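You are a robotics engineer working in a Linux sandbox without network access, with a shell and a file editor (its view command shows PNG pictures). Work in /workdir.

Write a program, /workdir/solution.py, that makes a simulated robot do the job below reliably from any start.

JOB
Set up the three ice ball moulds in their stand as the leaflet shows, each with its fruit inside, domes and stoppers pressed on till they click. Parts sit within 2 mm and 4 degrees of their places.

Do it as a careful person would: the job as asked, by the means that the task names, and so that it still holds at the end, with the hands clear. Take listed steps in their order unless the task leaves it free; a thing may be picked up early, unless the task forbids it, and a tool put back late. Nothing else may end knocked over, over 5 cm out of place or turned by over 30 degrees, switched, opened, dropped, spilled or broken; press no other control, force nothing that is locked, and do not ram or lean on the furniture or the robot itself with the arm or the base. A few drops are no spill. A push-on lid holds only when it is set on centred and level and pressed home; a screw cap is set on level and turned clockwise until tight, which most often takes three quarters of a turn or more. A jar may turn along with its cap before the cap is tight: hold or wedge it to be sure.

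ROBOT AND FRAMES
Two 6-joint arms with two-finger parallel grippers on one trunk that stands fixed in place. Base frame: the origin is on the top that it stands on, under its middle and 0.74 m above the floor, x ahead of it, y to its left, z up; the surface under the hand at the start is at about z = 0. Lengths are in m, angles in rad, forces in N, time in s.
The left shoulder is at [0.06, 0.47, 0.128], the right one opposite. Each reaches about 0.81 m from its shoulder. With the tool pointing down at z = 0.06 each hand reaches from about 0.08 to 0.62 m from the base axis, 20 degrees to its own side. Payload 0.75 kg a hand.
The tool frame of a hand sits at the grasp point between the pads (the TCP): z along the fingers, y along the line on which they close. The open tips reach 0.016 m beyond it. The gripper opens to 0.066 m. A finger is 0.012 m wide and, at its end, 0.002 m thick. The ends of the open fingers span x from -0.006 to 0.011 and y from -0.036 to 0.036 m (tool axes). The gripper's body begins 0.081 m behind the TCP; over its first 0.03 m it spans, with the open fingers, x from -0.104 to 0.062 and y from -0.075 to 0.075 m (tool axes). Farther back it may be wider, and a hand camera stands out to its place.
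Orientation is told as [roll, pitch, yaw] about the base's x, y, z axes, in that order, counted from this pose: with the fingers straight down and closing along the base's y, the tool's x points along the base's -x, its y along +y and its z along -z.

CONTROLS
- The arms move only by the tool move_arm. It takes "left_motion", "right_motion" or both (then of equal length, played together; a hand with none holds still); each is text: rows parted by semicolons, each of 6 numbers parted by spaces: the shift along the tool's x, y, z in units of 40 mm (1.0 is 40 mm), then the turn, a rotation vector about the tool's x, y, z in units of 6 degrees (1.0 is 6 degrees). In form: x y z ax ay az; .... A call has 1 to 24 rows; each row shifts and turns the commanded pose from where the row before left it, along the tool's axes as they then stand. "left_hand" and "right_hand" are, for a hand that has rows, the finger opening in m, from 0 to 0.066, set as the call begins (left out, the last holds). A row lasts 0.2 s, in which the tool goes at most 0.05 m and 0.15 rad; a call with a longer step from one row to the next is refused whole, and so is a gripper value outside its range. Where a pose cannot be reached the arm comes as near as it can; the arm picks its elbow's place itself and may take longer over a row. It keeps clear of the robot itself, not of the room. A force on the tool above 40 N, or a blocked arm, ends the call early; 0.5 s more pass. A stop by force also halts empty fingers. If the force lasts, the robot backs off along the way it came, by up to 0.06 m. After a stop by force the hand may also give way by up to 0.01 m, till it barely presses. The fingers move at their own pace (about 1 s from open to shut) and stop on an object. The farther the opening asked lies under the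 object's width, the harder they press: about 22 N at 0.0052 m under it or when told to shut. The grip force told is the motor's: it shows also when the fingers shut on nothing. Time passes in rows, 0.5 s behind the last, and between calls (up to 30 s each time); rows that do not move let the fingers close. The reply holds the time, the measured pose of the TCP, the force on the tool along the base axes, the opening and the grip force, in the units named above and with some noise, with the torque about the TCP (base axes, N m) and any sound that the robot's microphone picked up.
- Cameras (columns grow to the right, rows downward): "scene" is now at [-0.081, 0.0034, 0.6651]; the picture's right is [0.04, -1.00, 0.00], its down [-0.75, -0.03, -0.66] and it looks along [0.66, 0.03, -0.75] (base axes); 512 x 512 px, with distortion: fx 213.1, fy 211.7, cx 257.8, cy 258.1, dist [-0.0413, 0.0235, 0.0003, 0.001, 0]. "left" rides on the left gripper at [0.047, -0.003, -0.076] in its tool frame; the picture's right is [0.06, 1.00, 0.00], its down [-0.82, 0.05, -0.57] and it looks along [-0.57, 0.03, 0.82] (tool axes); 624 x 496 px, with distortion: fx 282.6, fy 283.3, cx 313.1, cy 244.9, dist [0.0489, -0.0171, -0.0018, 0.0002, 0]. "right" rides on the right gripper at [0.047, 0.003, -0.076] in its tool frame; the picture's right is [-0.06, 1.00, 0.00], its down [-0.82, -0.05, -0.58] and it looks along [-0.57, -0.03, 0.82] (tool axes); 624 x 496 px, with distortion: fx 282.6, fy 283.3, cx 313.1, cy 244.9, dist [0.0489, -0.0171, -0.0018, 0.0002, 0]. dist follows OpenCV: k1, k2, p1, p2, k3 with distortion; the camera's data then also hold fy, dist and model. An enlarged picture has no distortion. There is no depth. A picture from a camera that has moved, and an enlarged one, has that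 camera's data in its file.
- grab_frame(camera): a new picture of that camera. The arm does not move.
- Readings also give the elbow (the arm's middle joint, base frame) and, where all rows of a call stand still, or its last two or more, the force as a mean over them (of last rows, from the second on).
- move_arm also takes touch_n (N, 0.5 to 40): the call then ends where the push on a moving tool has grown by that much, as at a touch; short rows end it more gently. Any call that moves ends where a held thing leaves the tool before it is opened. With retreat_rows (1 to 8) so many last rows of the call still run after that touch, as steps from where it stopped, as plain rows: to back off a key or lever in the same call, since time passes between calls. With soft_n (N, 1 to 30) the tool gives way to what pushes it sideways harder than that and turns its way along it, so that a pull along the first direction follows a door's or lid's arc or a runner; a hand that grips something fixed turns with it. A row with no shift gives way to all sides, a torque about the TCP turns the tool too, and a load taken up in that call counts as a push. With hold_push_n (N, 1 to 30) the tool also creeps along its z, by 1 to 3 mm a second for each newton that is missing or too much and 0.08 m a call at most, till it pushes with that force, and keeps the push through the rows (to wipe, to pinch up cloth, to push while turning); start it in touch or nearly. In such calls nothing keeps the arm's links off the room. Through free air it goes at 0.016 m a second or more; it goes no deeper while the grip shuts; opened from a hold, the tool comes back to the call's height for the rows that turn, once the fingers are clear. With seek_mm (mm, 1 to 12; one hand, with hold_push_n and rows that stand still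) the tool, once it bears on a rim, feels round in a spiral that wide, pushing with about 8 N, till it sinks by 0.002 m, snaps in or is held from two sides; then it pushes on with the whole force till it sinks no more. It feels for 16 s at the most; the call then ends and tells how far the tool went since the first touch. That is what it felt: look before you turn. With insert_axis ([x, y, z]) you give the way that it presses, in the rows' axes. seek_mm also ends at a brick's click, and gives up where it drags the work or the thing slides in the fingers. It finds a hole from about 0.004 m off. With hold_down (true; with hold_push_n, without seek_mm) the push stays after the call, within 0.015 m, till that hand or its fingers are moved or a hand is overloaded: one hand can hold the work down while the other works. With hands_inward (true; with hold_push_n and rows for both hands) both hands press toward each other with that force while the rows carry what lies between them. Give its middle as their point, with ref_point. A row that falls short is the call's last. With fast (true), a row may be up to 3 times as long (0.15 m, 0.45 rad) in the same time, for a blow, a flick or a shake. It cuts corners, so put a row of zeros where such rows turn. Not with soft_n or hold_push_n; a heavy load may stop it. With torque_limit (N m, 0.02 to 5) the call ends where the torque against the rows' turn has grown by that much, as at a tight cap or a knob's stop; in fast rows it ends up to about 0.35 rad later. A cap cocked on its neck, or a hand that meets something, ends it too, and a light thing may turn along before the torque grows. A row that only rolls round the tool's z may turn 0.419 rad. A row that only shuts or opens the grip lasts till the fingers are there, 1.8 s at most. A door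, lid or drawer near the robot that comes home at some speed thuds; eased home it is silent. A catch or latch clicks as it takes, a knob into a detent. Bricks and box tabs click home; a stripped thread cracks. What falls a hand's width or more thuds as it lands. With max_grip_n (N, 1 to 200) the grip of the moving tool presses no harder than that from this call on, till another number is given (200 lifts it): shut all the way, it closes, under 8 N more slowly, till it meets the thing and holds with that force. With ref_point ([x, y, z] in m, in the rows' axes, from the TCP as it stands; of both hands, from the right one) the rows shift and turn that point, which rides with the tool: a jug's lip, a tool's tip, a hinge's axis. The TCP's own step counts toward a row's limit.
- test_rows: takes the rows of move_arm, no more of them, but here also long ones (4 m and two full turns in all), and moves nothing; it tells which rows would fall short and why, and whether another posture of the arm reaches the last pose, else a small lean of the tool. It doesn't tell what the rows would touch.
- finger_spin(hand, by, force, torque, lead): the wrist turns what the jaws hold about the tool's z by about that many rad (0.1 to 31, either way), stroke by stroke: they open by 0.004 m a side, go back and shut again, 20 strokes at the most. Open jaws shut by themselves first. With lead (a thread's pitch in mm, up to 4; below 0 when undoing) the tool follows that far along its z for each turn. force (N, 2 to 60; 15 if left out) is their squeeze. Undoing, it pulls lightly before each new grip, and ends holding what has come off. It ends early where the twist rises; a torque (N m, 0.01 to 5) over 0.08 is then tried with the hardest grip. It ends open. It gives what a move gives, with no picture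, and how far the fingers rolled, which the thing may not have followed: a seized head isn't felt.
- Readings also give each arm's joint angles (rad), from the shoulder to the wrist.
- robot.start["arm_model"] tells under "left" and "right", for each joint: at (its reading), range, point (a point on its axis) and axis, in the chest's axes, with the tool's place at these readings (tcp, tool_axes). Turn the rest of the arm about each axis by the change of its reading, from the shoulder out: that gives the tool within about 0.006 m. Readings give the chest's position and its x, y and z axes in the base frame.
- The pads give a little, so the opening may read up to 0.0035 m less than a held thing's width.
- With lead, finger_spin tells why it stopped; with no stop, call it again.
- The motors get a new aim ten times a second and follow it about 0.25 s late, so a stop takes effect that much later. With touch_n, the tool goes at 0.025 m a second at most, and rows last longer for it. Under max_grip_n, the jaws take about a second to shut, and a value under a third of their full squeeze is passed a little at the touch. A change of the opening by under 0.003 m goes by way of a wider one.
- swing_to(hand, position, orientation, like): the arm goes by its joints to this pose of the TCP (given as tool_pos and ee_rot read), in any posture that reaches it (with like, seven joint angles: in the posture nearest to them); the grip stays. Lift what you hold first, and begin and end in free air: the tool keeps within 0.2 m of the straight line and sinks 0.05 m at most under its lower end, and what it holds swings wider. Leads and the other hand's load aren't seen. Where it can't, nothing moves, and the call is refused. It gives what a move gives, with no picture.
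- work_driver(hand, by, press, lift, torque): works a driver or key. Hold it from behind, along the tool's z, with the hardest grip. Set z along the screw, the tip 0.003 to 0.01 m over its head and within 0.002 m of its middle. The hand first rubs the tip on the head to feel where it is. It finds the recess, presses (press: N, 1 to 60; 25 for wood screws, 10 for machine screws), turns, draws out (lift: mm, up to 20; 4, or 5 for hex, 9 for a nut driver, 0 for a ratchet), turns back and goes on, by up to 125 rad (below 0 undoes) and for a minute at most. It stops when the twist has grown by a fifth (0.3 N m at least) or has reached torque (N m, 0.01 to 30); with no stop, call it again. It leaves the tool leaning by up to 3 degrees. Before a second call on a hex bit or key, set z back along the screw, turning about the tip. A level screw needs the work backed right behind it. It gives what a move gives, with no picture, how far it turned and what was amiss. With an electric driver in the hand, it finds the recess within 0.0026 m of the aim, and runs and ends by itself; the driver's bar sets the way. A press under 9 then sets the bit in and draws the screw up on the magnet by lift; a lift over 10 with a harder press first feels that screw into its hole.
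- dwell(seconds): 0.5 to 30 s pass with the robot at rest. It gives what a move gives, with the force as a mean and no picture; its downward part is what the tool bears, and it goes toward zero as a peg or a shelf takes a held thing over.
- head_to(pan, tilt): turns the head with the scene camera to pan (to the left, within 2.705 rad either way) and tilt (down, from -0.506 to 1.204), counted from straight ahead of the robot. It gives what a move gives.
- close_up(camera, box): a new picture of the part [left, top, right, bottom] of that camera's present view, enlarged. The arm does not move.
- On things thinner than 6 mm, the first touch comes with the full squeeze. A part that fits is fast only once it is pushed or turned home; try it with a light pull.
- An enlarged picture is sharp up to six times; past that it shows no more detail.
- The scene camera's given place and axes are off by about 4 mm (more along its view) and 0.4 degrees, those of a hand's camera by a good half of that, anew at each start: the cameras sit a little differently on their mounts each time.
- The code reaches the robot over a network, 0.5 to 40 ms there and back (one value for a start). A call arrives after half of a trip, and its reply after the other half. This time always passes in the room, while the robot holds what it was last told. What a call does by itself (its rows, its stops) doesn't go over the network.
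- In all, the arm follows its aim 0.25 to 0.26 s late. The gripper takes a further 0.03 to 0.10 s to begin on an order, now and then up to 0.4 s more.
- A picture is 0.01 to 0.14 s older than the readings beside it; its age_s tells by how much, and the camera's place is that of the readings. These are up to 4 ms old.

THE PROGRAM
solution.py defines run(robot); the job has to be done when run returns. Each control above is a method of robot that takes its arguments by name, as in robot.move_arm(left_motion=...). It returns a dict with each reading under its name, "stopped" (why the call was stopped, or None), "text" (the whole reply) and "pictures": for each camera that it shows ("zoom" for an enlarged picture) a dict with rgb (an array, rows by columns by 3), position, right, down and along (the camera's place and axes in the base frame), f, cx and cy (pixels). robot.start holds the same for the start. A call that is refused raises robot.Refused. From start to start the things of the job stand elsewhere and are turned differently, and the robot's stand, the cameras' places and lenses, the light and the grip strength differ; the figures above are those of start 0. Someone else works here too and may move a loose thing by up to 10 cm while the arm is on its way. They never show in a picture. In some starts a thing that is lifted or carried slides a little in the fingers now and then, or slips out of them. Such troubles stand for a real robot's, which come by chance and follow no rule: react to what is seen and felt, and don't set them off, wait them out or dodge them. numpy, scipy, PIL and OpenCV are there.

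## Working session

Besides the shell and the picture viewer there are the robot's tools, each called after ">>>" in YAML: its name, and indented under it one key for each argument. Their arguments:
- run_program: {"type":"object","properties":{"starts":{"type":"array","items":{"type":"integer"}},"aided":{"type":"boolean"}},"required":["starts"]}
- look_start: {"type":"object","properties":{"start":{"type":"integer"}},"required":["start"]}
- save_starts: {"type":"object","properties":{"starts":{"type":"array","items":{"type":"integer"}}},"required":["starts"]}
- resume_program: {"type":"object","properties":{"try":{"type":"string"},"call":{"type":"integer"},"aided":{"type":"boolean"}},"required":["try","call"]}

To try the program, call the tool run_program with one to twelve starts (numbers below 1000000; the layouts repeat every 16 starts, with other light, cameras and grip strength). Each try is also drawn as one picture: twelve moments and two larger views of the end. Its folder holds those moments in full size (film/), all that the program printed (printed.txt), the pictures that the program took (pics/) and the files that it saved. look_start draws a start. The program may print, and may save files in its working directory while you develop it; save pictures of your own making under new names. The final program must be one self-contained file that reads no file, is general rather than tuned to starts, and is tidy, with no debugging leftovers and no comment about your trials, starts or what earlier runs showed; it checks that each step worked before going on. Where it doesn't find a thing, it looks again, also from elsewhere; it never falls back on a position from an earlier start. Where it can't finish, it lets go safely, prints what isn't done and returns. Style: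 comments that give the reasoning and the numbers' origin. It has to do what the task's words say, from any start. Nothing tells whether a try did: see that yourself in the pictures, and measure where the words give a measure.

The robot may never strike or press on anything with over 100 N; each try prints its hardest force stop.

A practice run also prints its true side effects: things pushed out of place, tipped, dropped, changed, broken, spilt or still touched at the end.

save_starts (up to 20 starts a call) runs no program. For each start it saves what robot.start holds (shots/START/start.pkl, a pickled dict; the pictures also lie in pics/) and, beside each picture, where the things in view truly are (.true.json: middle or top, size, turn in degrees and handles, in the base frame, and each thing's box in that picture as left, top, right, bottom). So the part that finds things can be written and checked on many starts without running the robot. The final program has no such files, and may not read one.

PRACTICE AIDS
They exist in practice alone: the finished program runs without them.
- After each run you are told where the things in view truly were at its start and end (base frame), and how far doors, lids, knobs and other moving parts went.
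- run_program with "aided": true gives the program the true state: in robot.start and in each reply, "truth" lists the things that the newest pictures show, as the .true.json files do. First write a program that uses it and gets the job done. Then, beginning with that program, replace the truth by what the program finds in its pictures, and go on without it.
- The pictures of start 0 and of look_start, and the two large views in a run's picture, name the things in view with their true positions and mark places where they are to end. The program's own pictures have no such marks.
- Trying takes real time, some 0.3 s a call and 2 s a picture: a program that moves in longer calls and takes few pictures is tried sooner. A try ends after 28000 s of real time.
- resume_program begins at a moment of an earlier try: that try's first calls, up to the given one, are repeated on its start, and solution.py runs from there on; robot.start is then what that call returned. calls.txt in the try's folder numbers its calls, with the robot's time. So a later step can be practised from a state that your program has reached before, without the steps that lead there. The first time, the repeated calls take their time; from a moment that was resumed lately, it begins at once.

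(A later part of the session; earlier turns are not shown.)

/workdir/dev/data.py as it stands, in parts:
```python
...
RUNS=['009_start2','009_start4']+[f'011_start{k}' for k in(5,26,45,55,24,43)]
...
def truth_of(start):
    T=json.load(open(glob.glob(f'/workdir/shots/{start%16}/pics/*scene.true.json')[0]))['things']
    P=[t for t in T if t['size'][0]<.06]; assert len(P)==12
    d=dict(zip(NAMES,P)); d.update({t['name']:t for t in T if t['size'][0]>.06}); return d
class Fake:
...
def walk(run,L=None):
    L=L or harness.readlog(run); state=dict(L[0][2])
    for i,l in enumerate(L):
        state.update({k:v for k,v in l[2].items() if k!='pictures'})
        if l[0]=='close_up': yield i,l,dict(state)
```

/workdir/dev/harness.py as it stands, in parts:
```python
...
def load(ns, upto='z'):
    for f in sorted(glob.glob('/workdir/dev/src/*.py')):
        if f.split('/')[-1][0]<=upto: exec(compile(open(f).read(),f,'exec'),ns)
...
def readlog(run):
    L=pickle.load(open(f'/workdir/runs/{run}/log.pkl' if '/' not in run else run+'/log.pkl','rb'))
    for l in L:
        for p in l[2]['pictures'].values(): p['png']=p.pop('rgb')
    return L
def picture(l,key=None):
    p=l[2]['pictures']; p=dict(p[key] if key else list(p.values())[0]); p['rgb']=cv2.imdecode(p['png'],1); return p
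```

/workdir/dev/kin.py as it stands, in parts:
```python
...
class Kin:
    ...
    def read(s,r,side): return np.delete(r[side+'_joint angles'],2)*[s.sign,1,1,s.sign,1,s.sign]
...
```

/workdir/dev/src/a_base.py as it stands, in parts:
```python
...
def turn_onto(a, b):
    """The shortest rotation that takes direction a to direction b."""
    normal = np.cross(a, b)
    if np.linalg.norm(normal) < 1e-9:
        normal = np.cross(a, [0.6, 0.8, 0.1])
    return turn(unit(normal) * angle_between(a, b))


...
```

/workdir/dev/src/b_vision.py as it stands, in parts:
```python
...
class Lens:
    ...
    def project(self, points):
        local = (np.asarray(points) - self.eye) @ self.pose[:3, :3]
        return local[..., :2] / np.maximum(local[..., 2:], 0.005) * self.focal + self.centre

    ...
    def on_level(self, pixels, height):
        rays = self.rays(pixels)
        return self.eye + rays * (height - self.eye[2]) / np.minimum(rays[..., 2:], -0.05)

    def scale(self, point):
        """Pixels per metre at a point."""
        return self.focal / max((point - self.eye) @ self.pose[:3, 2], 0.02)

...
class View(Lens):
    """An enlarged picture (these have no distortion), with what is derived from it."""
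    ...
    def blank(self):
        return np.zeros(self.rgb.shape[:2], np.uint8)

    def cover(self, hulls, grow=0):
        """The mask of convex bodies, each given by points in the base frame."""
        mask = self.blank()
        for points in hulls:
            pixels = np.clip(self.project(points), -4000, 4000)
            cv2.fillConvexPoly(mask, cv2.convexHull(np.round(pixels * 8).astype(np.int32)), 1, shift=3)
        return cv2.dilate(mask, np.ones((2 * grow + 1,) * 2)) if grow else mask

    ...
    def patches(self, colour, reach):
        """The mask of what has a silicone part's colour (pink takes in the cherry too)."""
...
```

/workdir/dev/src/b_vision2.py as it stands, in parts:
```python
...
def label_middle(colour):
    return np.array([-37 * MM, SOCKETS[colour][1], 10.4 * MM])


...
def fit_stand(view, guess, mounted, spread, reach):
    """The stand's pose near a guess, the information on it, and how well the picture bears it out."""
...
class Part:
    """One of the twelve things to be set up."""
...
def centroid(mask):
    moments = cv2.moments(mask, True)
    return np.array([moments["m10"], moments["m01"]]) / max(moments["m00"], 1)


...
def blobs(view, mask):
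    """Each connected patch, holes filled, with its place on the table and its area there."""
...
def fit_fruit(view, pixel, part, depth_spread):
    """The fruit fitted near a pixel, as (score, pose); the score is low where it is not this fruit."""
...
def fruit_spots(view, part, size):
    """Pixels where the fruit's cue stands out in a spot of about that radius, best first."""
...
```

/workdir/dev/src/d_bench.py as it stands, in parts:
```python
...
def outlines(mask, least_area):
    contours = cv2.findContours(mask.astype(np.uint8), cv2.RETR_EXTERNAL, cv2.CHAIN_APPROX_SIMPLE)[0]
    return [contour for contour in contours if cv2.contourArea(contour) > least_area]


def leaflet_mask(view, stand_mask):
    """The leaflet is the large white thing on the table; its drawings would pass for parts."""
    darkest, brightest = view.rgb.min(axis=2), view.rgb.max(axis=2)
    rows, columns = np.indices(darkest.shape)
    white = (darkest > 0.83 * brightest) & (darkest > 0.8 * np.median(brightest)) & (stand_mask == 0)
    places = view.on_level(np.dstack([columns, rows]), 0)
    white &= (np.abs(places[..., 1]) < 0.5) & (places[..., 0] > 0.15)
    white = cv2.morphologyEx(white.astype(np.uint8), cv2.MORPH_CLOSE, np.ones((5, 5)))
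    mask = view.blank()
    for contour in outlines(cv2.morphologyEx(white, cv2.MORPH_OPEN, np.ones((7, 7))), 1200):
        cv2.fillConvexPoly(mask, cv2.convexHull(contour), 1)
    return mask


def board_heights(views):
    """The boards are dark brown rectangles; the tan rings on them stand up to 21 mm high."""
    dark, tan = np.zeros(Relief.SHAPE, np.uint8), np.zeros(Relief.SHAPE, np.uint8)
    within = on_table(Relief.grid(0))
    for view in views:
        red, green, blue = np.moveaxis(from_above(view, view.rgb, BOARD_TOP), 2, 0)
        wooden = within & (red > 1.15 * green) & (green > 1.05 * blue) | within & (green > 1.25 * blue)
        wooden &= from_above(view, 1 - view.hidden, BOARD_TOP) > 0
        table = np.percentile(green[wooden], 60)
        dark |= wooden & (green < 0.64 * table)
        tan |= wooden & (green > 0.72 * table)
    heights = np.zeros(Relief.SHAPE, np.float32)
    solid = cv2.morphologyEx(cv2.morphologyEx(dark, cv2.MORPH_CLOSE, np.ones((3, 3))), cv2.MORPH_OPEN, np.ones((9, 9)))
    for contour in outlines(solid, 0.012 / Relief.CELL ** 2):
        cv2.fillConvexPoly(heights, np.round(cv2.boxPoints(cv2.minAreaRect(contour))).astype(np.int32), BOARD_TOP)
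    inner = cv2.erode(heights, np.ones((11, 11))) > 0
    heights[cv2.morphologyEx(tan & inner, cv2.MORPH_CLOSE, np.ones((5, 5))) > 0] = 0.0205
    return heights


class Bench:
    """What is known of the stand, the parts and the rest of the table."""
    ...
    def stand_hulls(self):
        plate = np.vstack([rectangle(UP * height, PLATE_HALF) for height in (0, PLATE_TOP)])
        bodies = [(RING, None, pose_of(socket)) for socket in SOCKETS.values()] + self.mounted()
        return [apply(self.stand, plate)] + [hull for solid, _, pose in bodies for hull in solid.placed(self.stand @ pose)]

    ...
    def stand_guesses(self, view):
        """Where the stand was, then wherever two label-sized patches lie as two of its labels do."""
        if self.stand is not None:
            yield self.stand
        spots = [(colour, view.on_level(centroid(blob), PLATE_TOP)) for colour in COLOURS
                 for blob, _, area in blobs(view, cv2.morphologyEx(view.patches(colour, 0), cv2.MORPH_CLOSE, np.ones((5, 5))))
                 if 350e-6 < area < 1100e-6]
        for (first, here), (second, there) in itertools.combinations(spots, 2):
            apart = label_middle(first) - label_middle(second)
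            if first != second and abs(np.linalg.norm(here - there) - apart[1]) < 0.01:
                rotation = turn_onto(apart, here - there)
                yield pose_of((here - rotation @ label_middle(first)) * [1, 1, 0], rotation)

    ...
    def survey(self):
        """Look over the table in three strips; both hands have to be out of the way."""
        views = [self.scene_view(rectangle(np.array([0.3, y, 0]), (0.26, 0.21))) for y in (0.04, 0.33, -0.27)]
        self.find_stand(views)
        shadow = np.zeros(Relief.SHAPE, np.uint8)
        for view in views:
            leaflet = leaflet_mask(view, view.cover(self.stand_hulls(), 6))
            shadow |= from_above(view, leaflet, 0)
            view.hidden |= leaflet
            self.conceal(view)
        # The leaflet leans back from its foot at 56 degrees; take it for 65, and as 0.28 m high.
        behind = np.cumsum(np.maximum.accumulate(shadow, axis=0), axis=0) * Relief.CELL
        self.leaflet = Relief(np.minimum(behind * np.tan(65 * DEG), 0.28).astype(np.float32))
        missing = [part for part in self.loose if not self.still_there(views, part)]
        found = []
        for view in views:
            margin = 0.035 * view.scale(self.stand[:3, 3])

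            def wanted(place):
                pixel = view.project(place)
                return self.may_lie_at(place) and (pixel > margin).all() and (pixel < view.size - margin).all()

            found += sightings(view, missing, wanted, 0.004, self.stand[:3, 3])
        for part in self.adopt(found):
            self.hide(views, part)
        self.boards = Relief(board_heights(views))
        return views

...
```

```bash
cd /workdir/dev; cat harness.py data.py h7.py h6.py collect.py
```

```text
import pickle, numpy as np, cv2, glob, sys
def load(ns, upto='z'):
    for f in sorted(glob.glob('/workdir/dev/src/*.py')):
        if f.split('/')[-1][0]<=upto: exec(compile(open(f).read(),f,'exec'),ns)
class Logged:
    def __init__(s,robot):
        s._r=robot; s.start=robot.start; s.Refused=robot.Refused; s.tag=None; s.log=[]; s._add('start',{},robot.start)
    def _add(s,name,k,r):
        r=dict(r); r['pictures']={c:{**p,'rgb':cv2.imencode('.png',np.asarray(p['rgb']))[1]} for c,p in r.get('pictures',{}).items()}
        s.log.append((name,k,r,s.tag))
    def __getattr__(s,name):
        def f(**k):
            r=getattr(s._r,name)(**k); s._add(name,k,r); return r
        return f
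    def save(s): pickle.dump(s.log,open('log.pkl','wb'))
def readlog(run):
    L=pickle.load(open(f'/workdir/runs/{run}/log.pkl' if '/' not in run else run+'/log.pkl','rb'))
    for l in L:
        for p in l[2]['pictures'].values(): p['png']=p.pop('rgb')
    return L
def picture(l,key=None):
    p=l[2]['pictures']; p=dict(p[key] if key else list(p.values())[0]); p['rgb']=cv2.imdecode(p['png'],1); return p
import sys; sys.path.insert(0,'/workdir/dev'); import harness,numpy as np,glob,json
np.set_printoptions(linewidth=200,suppress=True)
RUNS=['009_start2','009_start4']+[f'011_start{k}' for k in(5,26,45,55,24,43)]
NAMES=[('cup','blue'),('fruit','blue'),('cup','pink'),('fruit','pink'),('cup','teal'),('fruit','teal'),('dome','blue'),('stopper','blue'),('dome','pink'),('stopper','pink'),('dome','teal'),('stopper','teal')]
def truth_of(start):
    T=json.load(open(glob.glob(f'/workdir/shots/{start%16}/pics/*scene.true.json')[0]))['things']
    P=[t for t in T if t['size'][0]<.06]; assert len(P)==12
    d=dict(zip(NAMES,P)); d.update({t['name']:t for t in T if t['size'][0]>.06}); return d
class Fake:
    def __init__(s,L): s.start=dict(L[0][2]); s.start['pictures']={c:harness.picture(L[0],c) for c in L[0][2]['pictures']}
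def walk(run,L=None):
    L=L or harness.readlog(run); state=dict(L[0][2])
    for i,l in enumerate(L):
        state.update({k:v for k,v in l[2].items() if k!='pictures'})
        if l[0]=='close_up': yield i,l,dict(state)
from data import *; harness.load(globals()); import pickle,time
ims=[]
runs=sys.argv[1:] or RUNS
for run in runs:
    L=harness.readlog(run); F=Fake(L); T=truth_of(int(run.split('start')[1])); P=[harness.picture(l) for i,l,st in walk(run,L) if l[1]['camera']=='scene'][:3]
    if run in RUNS: P=[P[1],P[0],P[2]]
    F.close_up=lambda it=itertools.cycle(P),**k:{'pictures':{'zoom':next(it)}}
    b=Bench(F); t0=time.time(); b.survey(); t1=time.time(); old=[p.pose for p in b.parts]; V=b.survey(); t2=time.time()
    off=b.stand[:3,3]-T['ice mould stand']['centre']; off[2]=0; e=[]
    for p,o in zip(b.parts,old):
        t=T[p.kind,p.colour]
        if p.pose is None: print('  MISSING',p.name); continue
        d=(p.middle-off-t['centre'])*1000; tilt=angle_between(p.pose[:3,2],UP)/DEG; e.append(d)
        if abs(d).max()>6 or (p.kind!='fruit' and abs(tilt-t['tilt'])>6) or o is not p.pose: print('  ',p.name,d.round(),round(tilt),t['tilt'],o is p.pose)
    print(run,(off*1000).round(1),np.std(e,0).round(1),np.mean(e,0).round(1),round(t1-t0,1),round(t2-t1,1))
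    h=b.relief().heights; im=cv2.applyColorMap(np.clip(np.sqrt(h/.1)*255,0,255).astype(np.uint8),cv2.COLORMAP_TURBO)
    for n in('fruit board','dome board','ice ball moulds leaflet'):
        t=T[n]; c=apply(pose_of(t['centre']+off,turn(UP*t['yaw']*DEG)),rectangle(np.zeros(3),np.array(t['size'])/2)); cv2.polylines(im,[np.round(Relief.cells(c)).astype(np.int32)],True,(255,255,255))
    ims.append(im[50:320,50:510][::-1,::-1])
while len(ims)%4: ims.append(ims[0]*0)
cv2.imwrite('/workdir/view/a.png',np.vstack([np.hstack(ims[i:i+4]) for i in range(0,len(ims),4)]))
from data import *; harness.load(globals()); import pickle
from scipy.optimize import least_squares
D=pickle.load(open('cal2.pkl','rb')); F=Fake(harness.readlog(RUNS[0])); A={s:Arm(F,s) for s in('left','right')}
def torque(a,q):
    T=a.forward(q); w=T[:3,3]-T[:3,2]*a.hand; r=np.linalg.norm((w-a.shoulder)[:2]); e=a.upper_arm*np.sin(q[1]+a.crank); return r,r-e
def m_off(a,q,x): return a.forward(q+x[:6]*.03)
def m_offshift(a,q,x): return shifted(a.forward(q+x[:6]*.03),x[6:9]*.008)
def m_offbase(a,q,x): return pose_of(a.shoulder+x[6:9]*.008,turn(x[9:12]*.01))@pose_of(-a.shoulder)@a.forward(q+x[:6]*.03)
def m_offtool(a,q,x): return a.forward(q+x[:6]*.03)@pose_of(x[6:9]*.005,turn(x[9:12]*.02))
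def m_cart(a,q,x): T=a.forward(q); return pose_of(T[:3,3]+x[:3]*.008,turn(x[3:6]*.04)@T[:3,:3])
def m_sag(a,q,x): t=torque(a,q); return shifted(a.forward(q+x[:6]*.03+[0,x[9]*.04*t[0],x[10]*.04*t[1],0,0,0]),x[6:9]*.008)
def m_none(a,q,x): return a.forward(q)
def res(m,a,x,o):
    T=m(a,o[3],x)
    if o[2]=='stand': return np.r_[(T[:3,3]-o[4][:3,3])/.001,turn_vector(T[:3,:3]@o[4][:3,:3].T)/(.4*DEG)]
    return np.r_[(apply(T,o[4])-o[5])/.001,(T[:3,:3]@o[6]-UP)[:2]/(1*DEG) if o[7]==0 and o[2][0] in('cup','dome') else [0,0],0]
for m in(m_none,m_off,m_offshift,m_offbase,m_offtool,m_cart,m_sag):
  for train in('stand','all'):
    RS=[];RP=[];X=[]
    for run in RUNS:
        for s,a in A.items():
            O=[o for o in D if o[0]==run and o[1]==s and not(o[2]!='stand' and o[7]>3 and o[2][0]=='cup')]
            x=least_squares(lambda x:np.concatenate([res(m,a,x,o) for o in O if train=='all' or o[2]=='stand']+[x]),np.zeros(12),loss='soft_l1').x; X.append(x)
            RS+=[res(m,a,x,o) for o in O if o[2]=='stand']; RP+=[res(m,a,x,o) for o in O if o[2]!='stand']
    RS=np.array(RS);RP=np.array(RP); rms=lambda r:np.sqrt((r**2).mean(0)).round(1)
    print(f'{m.__name__:11}{train:6} stand mm',rms(RS[:,:3]),'deg',rms(RS[:,3:]*.4),' parts mm',rms(RP[:,:3]),'max',abs(RP[:,:3]).max(0).round(),'deg',rms(RP[RP[:,3]!=0,3:5]))
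  if m in(m_off,m_offshift): print(np.array(X).std(0).round(2),np.array(X).mean(0).round(2))
import sys; sys.path.insert(0,'/workdir/dev')
import harness; harness.load(globals())
def run(robot):
    r=harness.Logged(robot)
    try: go(r)
    finally: r.save()
def tool(p,az,tilt,tdir):
    R=turn(UP*az)@TOOL_DOWN
    return pose_of(p,turn(np.cross(heading(tdir),UP)*tilt)@R)
def go(r):
    truth=r.start['truth']; truth=truth['things'] if isinstance(truth,dict) else truth
    rng=np.random.default_rng(int(abs(r.start['pictures']['scene']['f'])*100))
    A={s:Arm(r,s) for s in('left','right')}
    park={s:pose_of([.33,a.shoulder[1]*.9,.25],TOOL_DOWN) for s,a in A.items()}
    for s,a in A.items(): a.swing(park[s])
    cam=r.start['pictures']['scene']; M=np.array([cam['right'],cam['down'],cam['along']])
    for y in(.32,.04,-.25):
        P=np.array([[x,y+dy,0] for x in(.05,.55) for dy in(-.2,.2)]); v=(P-cam['position'])@M.T; u=v[:,:2]/v[:,2:]*cam['f']+[cam['cx'],cam['cy']]
        r.tag=('survey',); r.close_up(camera='scene',box=[int(b) for b in np.r_[u.min(0),u.max(0)]])
    S=np.array([t for t in truth if t['name']=='ice mould stand'][0]['centre'])
    for s,a in A.items():
        r.tag=('fingers',s); r.close_up(camera=s,box=[0,0,624,496])
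        jobs=[t for t in truth if t['size'][0]<.06 and (t['centre'][1]>.03)==(s=='left')]
        jobs=[t for t in jobs if t['tilt']>3 or rng.random()<.75]+['stand']*4
        for t in jobs:
            for k in range(200):
                if t=='stand': p=S+[0,rng.choice([-.076,0,.076]),rng.uniform(.05,.11)]
                else: p=np.array(t['centre'])+[rng.normal()*.005,rng.normal()*.005,rng.uniform(.06,.085)]
                T=tool(p,rng.uniform(-3.14,3.14),rng.uniform(0,min(.55,.1+k*.01)),rng.uniform(-3.14,3.14))
                if a.strain(a.solve(T))<1.2 and a.strain(a.solve(shifted(T,UP*.06)))<3 and max(apply(T,[[-.104,0,-.1],[.062,0,-.1],[0,.075,-.1],[0,-.075,-.1]])[:,0])<S[0]+.25: break
            else: continue
            try:
                r.tag=None; a.travel(T,.14); a.settle(T,shifted(T,-UP*.03))
            except Trouble as e: print(e); a.swing(shifted(a.pose,UP*.05)); continue
            r.tag=('view',s,t,T,a.lead.copy(),a.ways); r.close_up(camera=s,box=[0,0,624,496] if t=='stand' else [112,0,512,318])
        r.tag=None; a.travel(park[s],.16)
```

```bash
cd /workdir/dev; cat > h8.py <<'E'
from data import *; harness.load(globals()); import pickle,time
for run in RUNS:
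    L=harness.readlog(run); F=Fake(L); T=truth_of(int(run.split('start')[1])); P=[harness.picture(l) for i,l,st in walk(run,L) if l[1]['camera']=='scene'][:3]
    b=Bench(F); view=View(P[1],b.lens.pose)
    sp=[(c,view.on_level(centroid(blob),PLATE_TOP).round(3)[:2].tolist(),round(area*1e6)) for c in COLOURS for blob,_,area in blobs(view, cv2.morphologyEx(view.patches(c, 0), cv2.MORPH_CLOSE, np.ones((5, 5)))) if abs(_[1]-.05)<.13 and abs(_[0]-T['ice mould stand']['centre'][0]+.04)<.05]
    print(run,sp)
    for g in b.stand_guesses(view):
        pose,_,q=fit_stand(view,g,[],[0.01,0.01,0.006,0.01,0.01,0.1],0.008); print('   ',g[:3,3].round(3),pose[:3,3].round(3),round(q,2))
E
python3 h8.py
```

```text
009_start2 [('blue', [0.241, 0.135], 645), ('pink', [0.242, 0.059], 662), ('teal', [0.242, -0.016], 617)]
    [ 0.279  0.06  -0.   ] [ 0.281  0.06  -0.003] 0.78
    [ 0.279  0.06  -0.   ] [ 0.281  0.06  -0.003] 0.78
    [ 0.279  0.06  -0.   ] [ 0.281  0.06  -0.003] 0.78
009_start4 [('blue', [0.239, 0.11], 139), ('blue', [0.24, 0.148], 183), ('pink', [0.241, 0.045], 390), ('pink', [0.242, 0.078], 49), ('teal', [0.239, -0.02], 429)]
011_start5 [('blue', [0.245, 0.102], 123), ('blue', [0.245, 0.142], 165), ('pink', [0.196, -0.021], 275), ('teal', [0.246, -0.056], 44), ('teal', [0.246, -0.029], 80), ('teal', [0.245, -0.006], 55)]
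011_start26 [('blue', [0.2, 0.123], 647), ('pink', [0.2, 0.047], 706), ('teal', [0.199, -0.027], 509)]
    [ 0.237  0.047 -0.   ] [0.236 0.047 0.003] 0.79
    [ 0.236  0.047 -0.   ] [0.236 0.047 0.003] 0.79
    [ 0.138  0.181 -0.   ] [0.144 0.186 0.002] 0.1
    [ 0.237  0.047 -0.   ] [0.236 0.047 0.003] 0.79
011_start45 [('blue', [0.25, 0.13], 527), ('pink', [0.25, 0.054], 673), ('teal', [0.25, -0.022], 503)]
    [ 0.287  0.054 -0.   ] [0.287 0.055 0.001] 0.79
    [ 0.287  0.054 -0.   ] [0.287 0.055 0.001] 0.79
    [ 0.287  0.054 -0.   ] [0.287 0.055 0.001] 0.79
011_start55 [('blue', [0.244, 0.113], 154), ('blue', [0.242, 0.134], 66), ('blue', [0.244, 0.151], 196), ('pink', [0.247, 0.055], 156), ('teal', [0.244, -0.044], 69), ('teal', [0.244, -0.011], 292)]
011_start24 [('blue', [0.249, 0.127], 666), ('pink', [0.249, 0.045], 534), ('teal', [0.248, -0.027], 657)]
    [ 0.286  0.051 -0.   ] [0.282 0.049 0.007] 0.75
    [ 0.285  0.051 -0.   ] [0.282 0.049 0.007] 0.75
    [ 0.286  0.045 -0.   ] [0.282 0.049 0.007] 0.75
011_start43 [('blue', [0.197, 0.117], 649), ('pink', [0.197, 0.042], 677), ('teal', [0.197, -0.033], 633)]
    [ 0.234  0.042 -0.   ] [ 0.236  0.042 -0.006] 0.77
    [ 0.234  0.042 -0.   ] [ 0.236  0.042 -0.006] 0.77
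    [ 0.234  0.042 -0.   ] [ 0.237  0.042 -0.006] 0.76
```

```bash
cd /workdir/dev; cat > h8.py <<'E'
from data import *; harness.load(globals()); import pickle,time
ims=[]
for run in ['009_start4','011_start5','011_start55','011_start24','011_start45']:
    L=harness.readlog(run); F=Fake(L); T=truth_of(int(run.split('start')[1])); P=[harness.picture(l) for i,l,st in walk(run,L) if l[1]['camera']=='scene'][:3]
    b=Bench(F); view=View(P[1],b.lens.pose)
    c=view.project(np.array(T['ice mould stand']['centre'])+[-.02,0,0]).astype(int)
    sl=np.s_[c[1]-35:c[1]+35,c[0]-110:c[0]+110]
    m=np.dstack([view.patches(k,0) for k in ('pink','teal','blue')])*255
    q=np.dstack([view.cue(k) for k in ('pink','teal','blue')])*255
    ims.append(np.hstack([P[1]['rgb'][sl],m[sl],q[sl].astype(np.uint8)]))
cv2.imwrite('/workdir/view/a.png',cv2.resize(np.vstack(ims)[...,::-1],None,fx=2,fy=2,interpolation=0))
E
python3 h8.py
```

```text
(no output)
```

View /workdir/view/a.png

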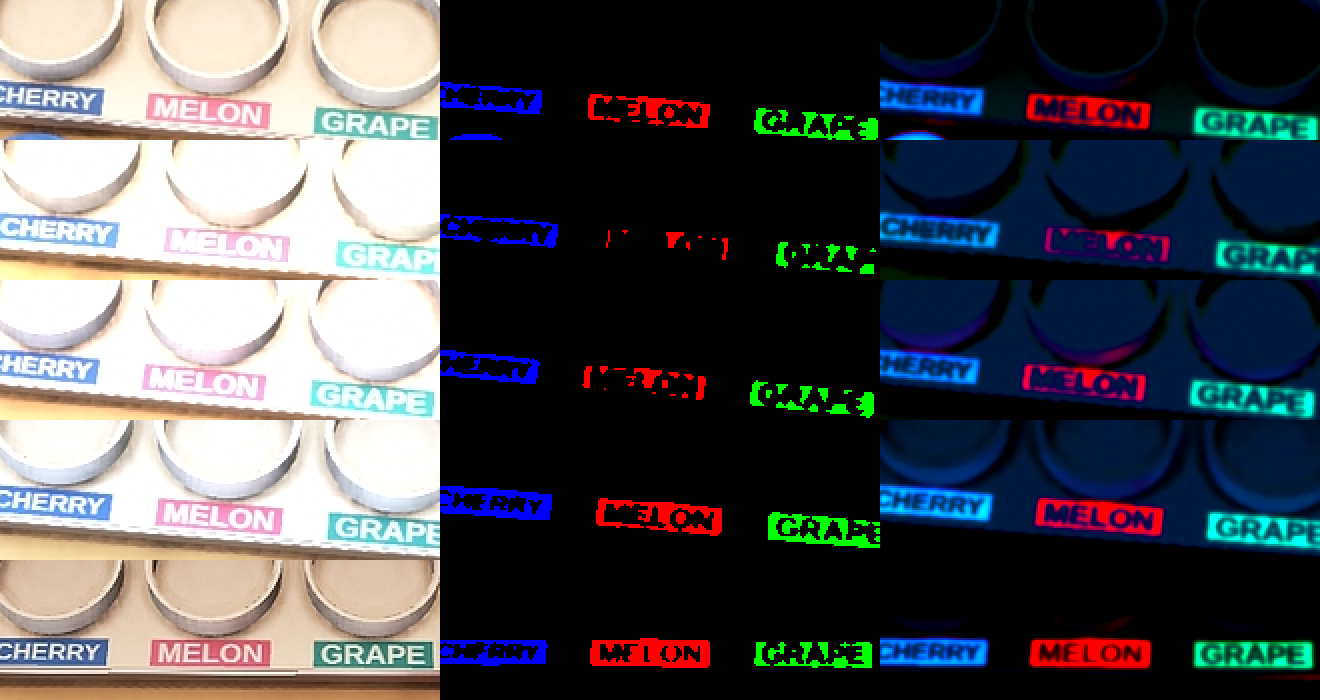

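```bash
cd /workdir/dev; python3 - <<'E'
p='src/d_bench.py'; s=open(p).read()
old=s[s.index("        spots = [(colour, view.on_level(centroid(blob), PLATE_TOP))"):s.index("        for (first, here), (second, there) in")]
new='''        cues = np.dstack([view.cue(colour) for colour in COLOURS])
        unlettered = cv2.morphologyEx(cues.max(axis=2), cv2.MORPH_CLOSE, np.ones((9, 9)))
        spots = [(COLOURS[np.argmax(cues[blob > 0].sum(axis=0))], view.on_level(centroid(blob), PLATE_TOP))
                 for blob, _, area in blobs(view, (unlettered > 0.42).astype(np.uint8)) if 350e-6 < area < 1200e-6]
'''
s=s.replace(old,new); open(p,'w').write(s)
E
python3 h7.py
```

```text
Traceback (most recent call last):
  File "/workdir/dev/h7.py", line 8, in <module>
    b=Bench(F); t0=time.time(); b.survey(); t1=time.time(); old=[p.pose for p in b.parts]; V=b.survey(); t2=time.time()
                                ~~~~~~~~^^
  File "/workdir/dev/src/d_bench.py", line 188, in survey
    self.find_stand(views)
    ~~~~~~~~~~~~~~~^^^^^^^
  File "/workdir/dev/src/d_bench.py", line 183, in find_stand
    raise Trouble("the stand is not to be seen")
Trouble: the stand is not to be seen
```

```bash
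cd /workdir/dev; cat > h8.py <<'E'
from data import *; harness.load(globals()); import pickle,time
ims=[]
for run in RUNS:
    L=harness.readlog(run); F=Fake(L); T=truth_of(int(run.split('start')[1])); P=[harness.picture(l) for i,l,st in walk(run,L) if l[1]['camera']=='scene'][:3]
    b=Bench(F); view=View(P[1],b.lens.pose)
    cues = np.dstack([view.cue(colour) for colour in COLOURS])
    unlettered = cv2.morphologyEx(cues.max(axis=2), cv2.MORPH_CLOSE, np.ones((9, 9)))
    print(run,[(COLOURS[np.argmax(cues[blob > 0].sum(axis=0))],_.round(2)[:2].tolist(),round(area*1e6)) for blob, _, area in blobs(view, (unlettered > 0.42).astype(np.uint8)) if abs(_[1]-.05)<.13 and abs(_[0]-T['ice mould stand']['centre'][0]+.04)<.05])
    for g in b.stand_guesses(view):
        pose,_,q=fit_stand(view,g,[],[0.01,0.01,0.006,0.01,0.01,0.1],0.008); print('   ',g[:3,3].round(3),pose[:3,3].round(3),round(q,2))
E
python3 h8.py
```

```text
009_start2 [('teal', [0.24, -0.02], 691), ('pink', [0.24, 0.06], 709), ('blue', [0.24, 0.13], 742)]
009_start4 [('teal', [0.23, -0.02], 640), ('pink', [0.23, 0.05], 632), ('blue', [0.23, 0.13], 661)]
011_start5 [('pink', [0.19, -0.02], 289), ('teal', [0.24, -0.03], 652), ('pink', [0.24, 0.03], 246), ('blue', [0.24, 0.12], 669)]
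011_start26 [('teal', [0.19, -0.03], 681), ('pink', [0.2, 0.05], 743), ('blue', [0.2, 0.12], 754)]
011_start45 [('teal', [0.24, -0.02], 641), ('pink', [0.25, 0.05], 709), ('blue', [0.25, 0.13], 691)]
011_start55 [('teal', [0.24, -0.02], 667), ('pink', [0.24, 0.05], 563), ('blue', [0.24, 0.13], 792)]
011_start24 [('pink', [0.24, 0.05], 695), ('blue', [0.25, -0.03], 942), ('blue', [0.25, 0.12], 1043)]
011_start43 [('teal', [0.19, -0.03], 693), ('pink', [0.19, 0.04], 702), ('blue', [0.19, 0.12], 742)]
```

```bash
cd /workdir/dev; python3 - <<'E'
p='src/d_bench.py'; s=open(p).read()
old=s[s.index("        cues = np.dstack([view.cue(colour) for"):s.index("                rotation = turn_onto(apart")]
new='''        coloured = np.max([view.cue(colour) for colour in COLOURS], axis=0)
        unlettered = cv2.morphologyEx(coloured, cv2.MORPH_CLOSE, np.ones((9, 9)))
        masks = {colour: view.patches(colour, 0) for colour in COLOURS}
        spots = [(max(COLOURS, key=lambda colour: np.count_nonzero(masks[colour] & blob)),
                  view.on_level(centroid(blob), PLATE_TOP))
                 for blob, _, area in blobs(view, (unlettered > 0.42).astype(np.uint8)) if 350e-6 < area < 1300e-6]
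        for (first, here), (second, there) in itertools.combinations(spots, 2):
            apart = label_middle(first) - label_middle(second)
            if first != second and abs(np.linalg.norm(here - there) - np.linalg.norm(apart)) < 0.01:
'''
s=s.replace(old,new); open(p,'w').write(s)
E
python3 h7.py
```

```text
   cherry [ 2.  3. -6.] 0 0 False
   melon ball [ 3.  4. -6.] 0 0 True
   blue stopper [ 5. -2. -8.] 0 0 True
009_start2 [ 0.7 10.2  0. ] [2.6 2.2 4. ] [ 0.3  0.8 -1.2] 5.3 0.5
   pink cup [ 6.  3. -7.] 0 0 False
   blue dome [-6.  3.  3.] 13 14 True
   blue stopper [ 4. -3. -8.] 0 0 True
009_start4 [1.7 5.2 0. ] [4.1 1.9 4.6] [-0.2  1.4 -1. ] 5.3 0.7
  MISSING blue cup
  MISSING cherry
   blue dome [-7.  2. 10.] 22 23 True
  MISSING blue stopper
011_start5 [ 1.5 -3.8  0. ] [2.2 1.2 3.3] [-2.2  0.4  4.1] 4.4 0.4
   melon ball [ 5.  5. -7.] 0 0 True
   blue stopper [ 5. -4. -8.] 0 0 True
011_start26 [ 5.5 -3.1  0. ] [2.8 2.6 4.2] [ 0.9 -0.3 -1.2] 4.7 0.5
   melon ball [ 4.  6. -6.] 0 0 True
   grape [ 4.  5. -6.] 0 0 True
   pink stopper [-4.  3.  7.] 2 90 False
   teal stopper [ 5. -4. -8.] 2 0 True
011_start45 [6.7 4.7 0. ] [3.  2.5 4.4] [ 0.9  1.3 -1. ] 5.3 0.5
  MISSING grape
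   blue dome [-4.  1.  8.] 1 0 True
011_start55 [2.2 6.9 0. ] [2.  1.7 4.1] [-0.6  0.3  1.7] 4.8 0.6
   pink cup [ 7.  3. -8.] 2 0 True
   grape [-4. -2.  5.] 0 0 False
011_start24 [ 1.7 -0.8  0. ] [3.3 2.  4.2] [-0.8  0.4  1.6] 5.3 0.6
   melon ball [-3. -3.  5.] 0 74 False
   grape [-4. -3.  6.] 0 167 False
   blue dome [-5.  2.  8.] 16 16 True
   pink stopper [ 4. -1. -7.] 0 0 True
   teal stopper [ 6. -6. -8.] 0 0 True
011_start43 [ 6.7 -7.5  0. ] [3.4 2.4 5.1] [-0.6 -1.2  0.5] 5.1 0.7
```

View /workdir/view/a.png

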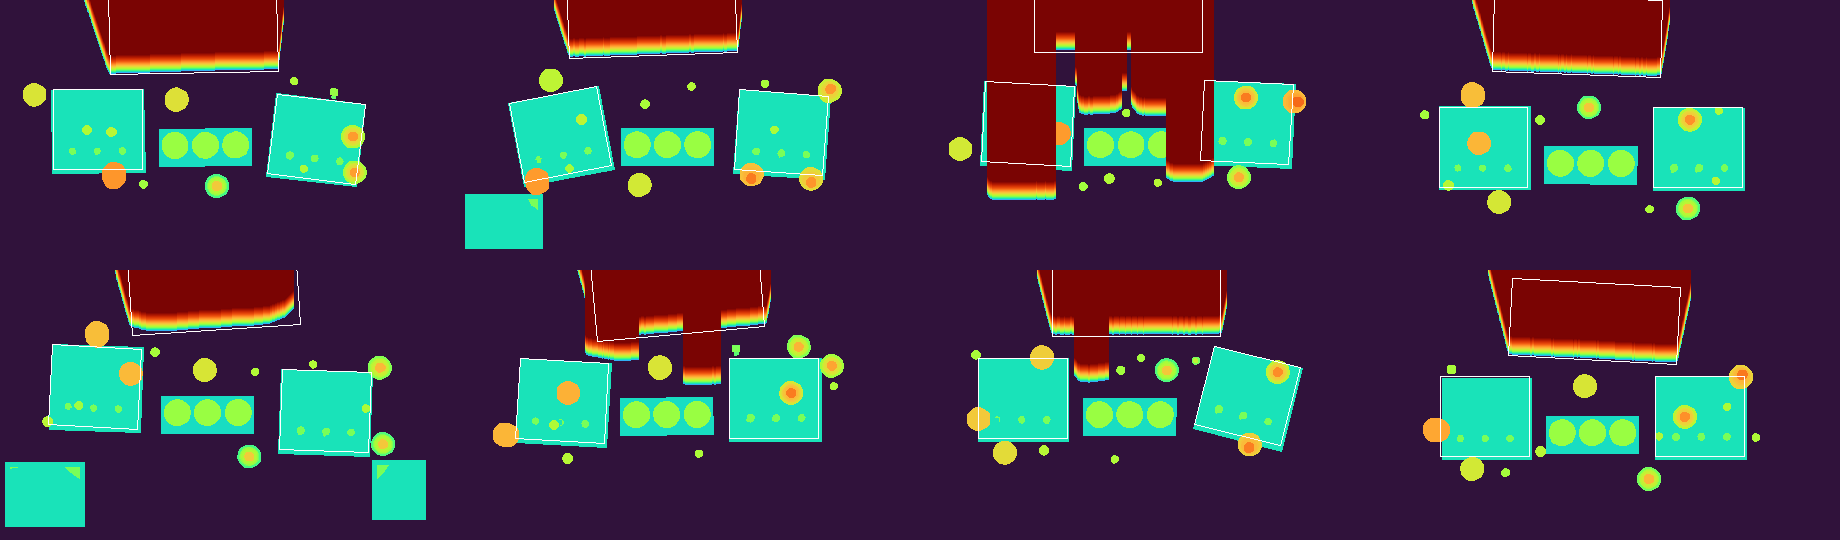

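```bash
cd /workdir/dev; cat > h8.py <<'E'
from data import *; harness.load(globals()); import pickle,time
ims=[]
for run in ['011_start5','011_start55','011_start45']:
    L=harness.readlog(run); F=Fake(L); P=[harness.picture(l) for i,l,st in walk(run,L) if l[1]['camera']=='scene'][:3]
    ims.append(np.vstack([F.start['pictures']['scene']['rgb'],P[1]['rgb']]))
cv2.imwrite('/workdir/view/a.png',np.hstack(ims)[...,::-1])
E
python3 h8.py; python3 -c "
import json,glob
for s in range(16):
    T=json.load(open(glob.glob(f'/workdir/shots/{s}/pics/*scene.true.json')[0]))['things']
    print(s,[(t['name'][:8],t['centre'],t['size'] if s==0 else '',t['yaw']) for t in T if 'leaflet' in t['name'] or 'stand' in t['name']])
"
```

```text
0 [('ice moul', [0.28, 0.05, 0.012], [0.232, 0.094, 0.024], -90.0), ('ice ball', [0.584, 0.04, 0.133], [0.42, 0.193, 0.265], -93.0)]
1 [('ice moul', [0.28, 0.05, 0.012], '', -90.0), ('ice ball', [0.578, 0.046, 0.133], '', -89.0)]
2 [('ice moul', [0.28, 0.05, 0.012], '', -90.0), ('ice ball', [0.562, 0.08, 0.133], '', -89.0)]
3 [('ice ball', [0.54, 0.057, 0.133], '', -93.0), ('ice moul', [0.23, 0.05, 0.012], '', -90.0)]
4 [('ice moul', [0.28, 0.05, 0.012], '', -90.0), ('ice ball', [0.605, 0.088, 0.133], '', -88.0)]
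5 [('ice moul', [0.28, 0.05, 0.012], '', -90.0), ('ice ball', [0.613, 0.082, 0.133], '', -90.0)]
6 [('ice moul', [0.18, 0.05, 0.012], '', -90.0), ('ice ball', [0.504, 0.067, 0.133], '', -89.0)]
7 [('ice moul', [0.28, 0.05, 0.012], '', -90.0), ('ice ball', [0.583, 0.022, 0.133], '', -85.0)]
8 [('ice moul', [0.28, 0.05, 0.012], '', -90.0), ('ice ball', [0.578, 0.034, 0.133], '', -90.0)]
9 [('ice moul', [0.28, 0.05, 0.012], '', -90.0), ('ice ball', [0.582, 0.054, 0.133], '', -89.0)]
10 [('ice moul', [0.23, 0.05, 0.012], '', -90.0), ('ice ball', [0.553, 0.083, 0.133], '', -92.0)]
11 [('ice ball', [0.514, 0.045, 0.133], '', -93.0), ('ice moul', [0.23, 0.05, 0.012], '', -90.0)]
12 [('ice moul', [0.28, 0.05, 0.012], '', -90.0), ('ice ball', [0.596, 0.063, 0.133], '', -94.0)]
13 [('ice moul', [0.28, 0.05, 0.012], '', -90.0), ('ice ball', [0.588, 0.034, 0.133], '', -86.0)]
14 [('ice moul', [0.28, 0.05, 0.012], '', -90.0), ('ice ball', [0.604, 0.02, 0.133], '', -89.0)]
15 [('ice moul', [0.28, 0.05, 0.012], '', -90.0), ('ice ball', [0.602, 0.027, 0.133], '', -93.0)]
```

View /workdir/view/a.png

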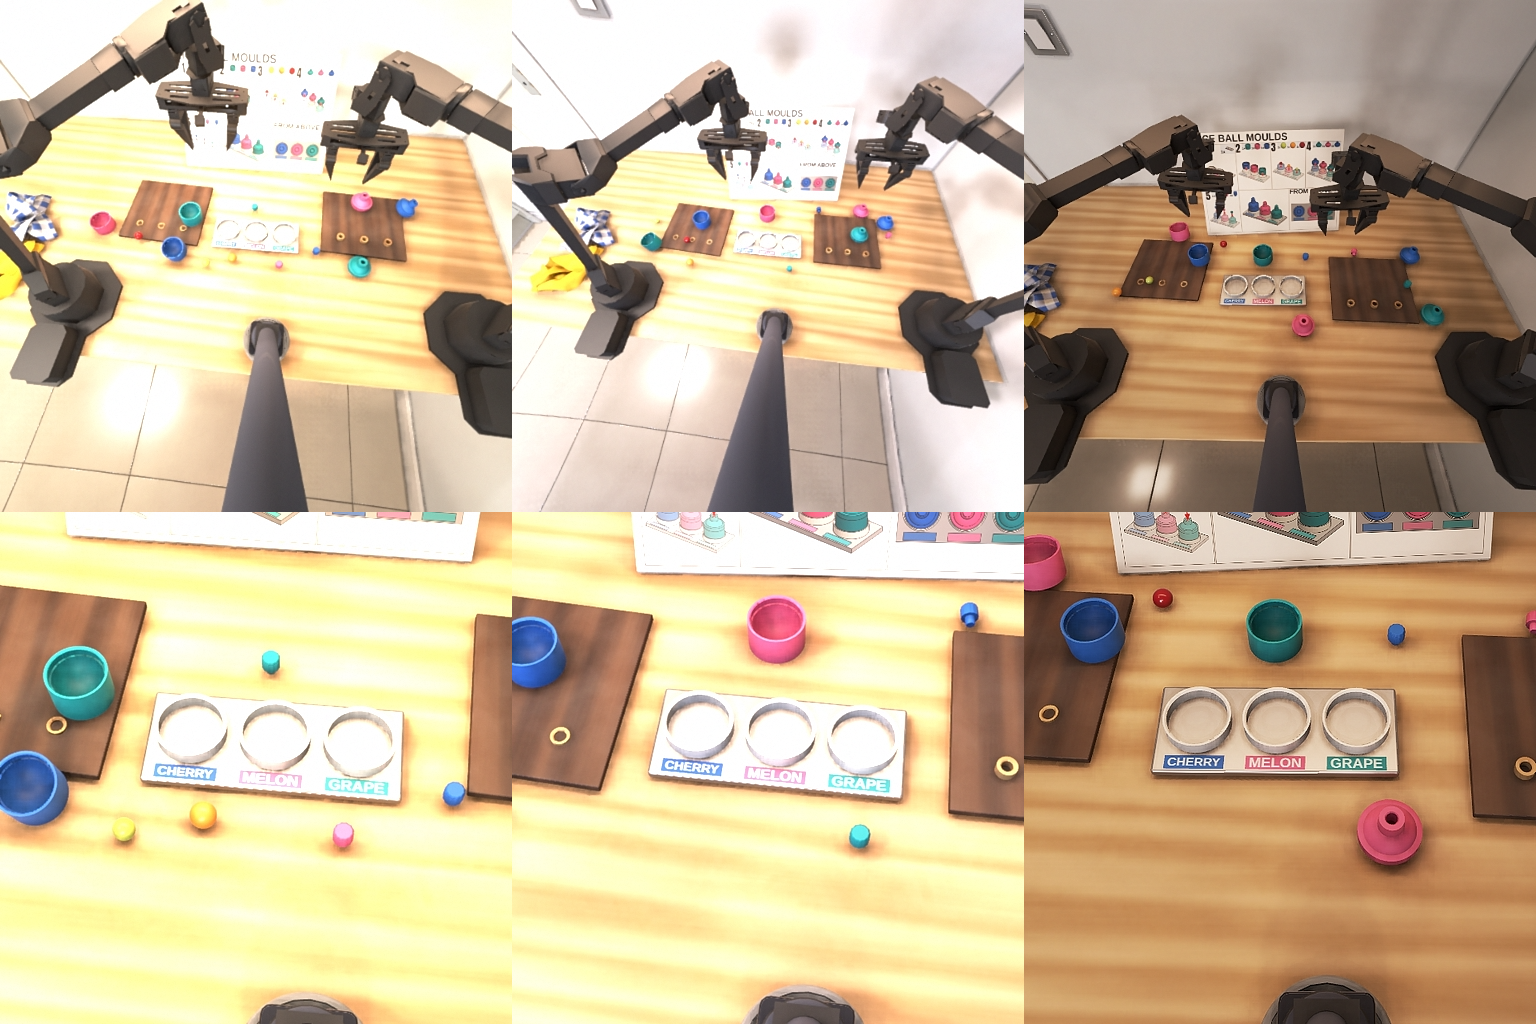

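```bash
cd /workdir/dev; python3 - <<'E'
p='src/d_bench.py'; s=open(p).read()
old=s[s.index("def leaflet_mask"):s.index("def board_heights")]
new='''def leaflet_mask(view, stand_middle):
    """The leaflet is the white thing behind the stand; its drawings would pass for parts."""
    darkest, brightest = view.rgb.min(axis=2), view.rgb.max(axis=2)
    rows, columns = np.indices(darkest.shape)
    places = view.on_level(np.dstack([columns, rows]), 0) - stand_middle
    # Glare pales the wood, so white is judged against the table's own tint.
    tint = 1 - darkest / (brightest + 1)
    white = (tint < 0.25 * np.median(tint)) & (darkest > 0.7 * np.median(brightest))
    white &= (np.abs(places[..., 1]) < 0.45) & (places[..., 0] > 0.09)
    white = cv2.morphologyEx(white.astype(np.uint8), cv2.MORPH_CLOSE, np.ones((5, 5)))
    mask = view.blank()
    for contour in outlines(cv2.morphologyEx(white, cv2.MORPH_OPEN, np.ones((7, 7))), 500):
        if contour[..., 1].min() < 10:    # it is tall, and runs out of the picture
            cv2.fillConvexPoly(mask, cv2.convexHull(contour), 1)
    return mask


'''
s=s.replace(old,new).replace("leaflet_mask(view, view.cover(self.stand_hulls(), 6))","leaflet_mask(view, self.stand[:3, 3])"); open(p,'w').write(s)
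E
python3 h7.py
```

```text
   cherry [ 2.  3. -6.] 0 0 False
   melon ball [ 3.  4. -6.] 0 0 True
   blue stopper [ 5. -2. -8.] 0 0 True
009_start2 [ 0.7 10.2  0. ] [2.6 2.2 4. ] [ 0.3  0.8 -1.2] 4.8 0.5
   pink cup [ 6.  3. -7.] 0 0 False
   blue dome [-6.  3.  3.] 13 14 True
   blue stopper [ 4. -3. -8.] 0 0 True
009_start4 [1.7 5.2 0. ] [4.1 1.9 4.6] [-0.2  1.4 -1. ] 5.2 0.7
   cherry [ 5.  6. -6.] 0 0 True
   blue dome [-7.  2. 10.] 22 23 True
011_start5 [ 1.5 -3.8  0. ] [2.9 1.9 4.3] [-1.2  1.   2.5] 5.3 0.5
   melon ball [ 5.  5. -7.] 0 0 True
   blue stopper [ 5. -4. -8.] 0 0 True
011_start26 [ 5.5 -3.1  0. ] [2.8 2.6 4.2] [ 0.9 -0.3 -1.2] 4.7 0.5
   melon ball [ 4.  6. -6.] 0 0 True
   grape [ 4.  5. -6.] 0 0 True
   pink stopper [-4.  3.  7.] 2 90 False
   teal stopper [ 5. -4. -8.] 2 0 True
011_start45 [6.7 4.7 0. ] [3.  2.5 4.4] [ 0.9  1.3 -1. ] 5.0 0.6
  MISSING grape
   blue dome [-4.  1.  8.] 1 0 True
011_start55 [2.2 6.9 0. ] [2.  1.7 4.1] [-0.6  0.3  1.7] 4.9 0.6
   pink cup [ 7.  3. -8.] 2 0 True
   grape [-4. -2.  5.] 0 0 False
011_start24 [ 1.7 -0.8  0. ] [3.3 2.  4.2] [-0.8  0.4  1.6] 5.6 0.7
   melon ball [-3. -3.  5.] 0 74 False
   grape [-4. -3.  6.] 0 167 False
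   blue dome [-5.  2.  8.] 16 16 True
   pink stopper [ 4. -1. -7.] 0 0 True
   teal stopper [ 6. -6. -8.] 0 0 True
011_start43 [ 6.7 -7.5  0. ] [3.4 2.4 5.1] [-0.6 -1.2  0.5] 5.5 0.8
```

```bash
cd /workdir/dev; cat > h8.py <<'E'
from data import *; harness.load(globals()); import pickle,time
run='011_start55'
L=harness.readlog(run); F=Fake(L); P=[harness.picture(l) for i,l,st in walk(run,L) if l[1]['camera']=='scene'][:3]; T=truth_of(55)
b=Bench(F); view=View(P[0],b.lens.pose); t=np.array(T['fruit','teal']['centre']); print(t, view.project(t))
part=Part('fruit','teal'); S=fruit_spots(view,part,part.shape.radius*view.scale(np.array([.28,.05,0])))
for s in S[:14]: print(s,round(fit_fruit(view,s,part,.004)[0],2))
cv2.imwrite('/workdir/view/a.png',np.hstack([P[0]['rgb'][...,::-1],cv2.cvtColor(np.clip(view.cue('yellow')*60,0,255).astype(np.uint8),cv2.COLOR_GRAY2BGR)]))
E
python3 h8.py
```

```text
[0.331 0.472 0.01 ] [162.8558461  182.17232107]
[278 323] 0.05
[162 183] 0.33
[302 217] 0.0
[280 154] 0.0
[318 140] 0.0
[346 166] 0.0
[341 209] 0.0
[431 115] 0.02
[467 117] 0.01
[124 215] 0.0
[425 224] 0.2
[396  49] 0.06
[430 153] 0.0
[157 221] 0.04
```

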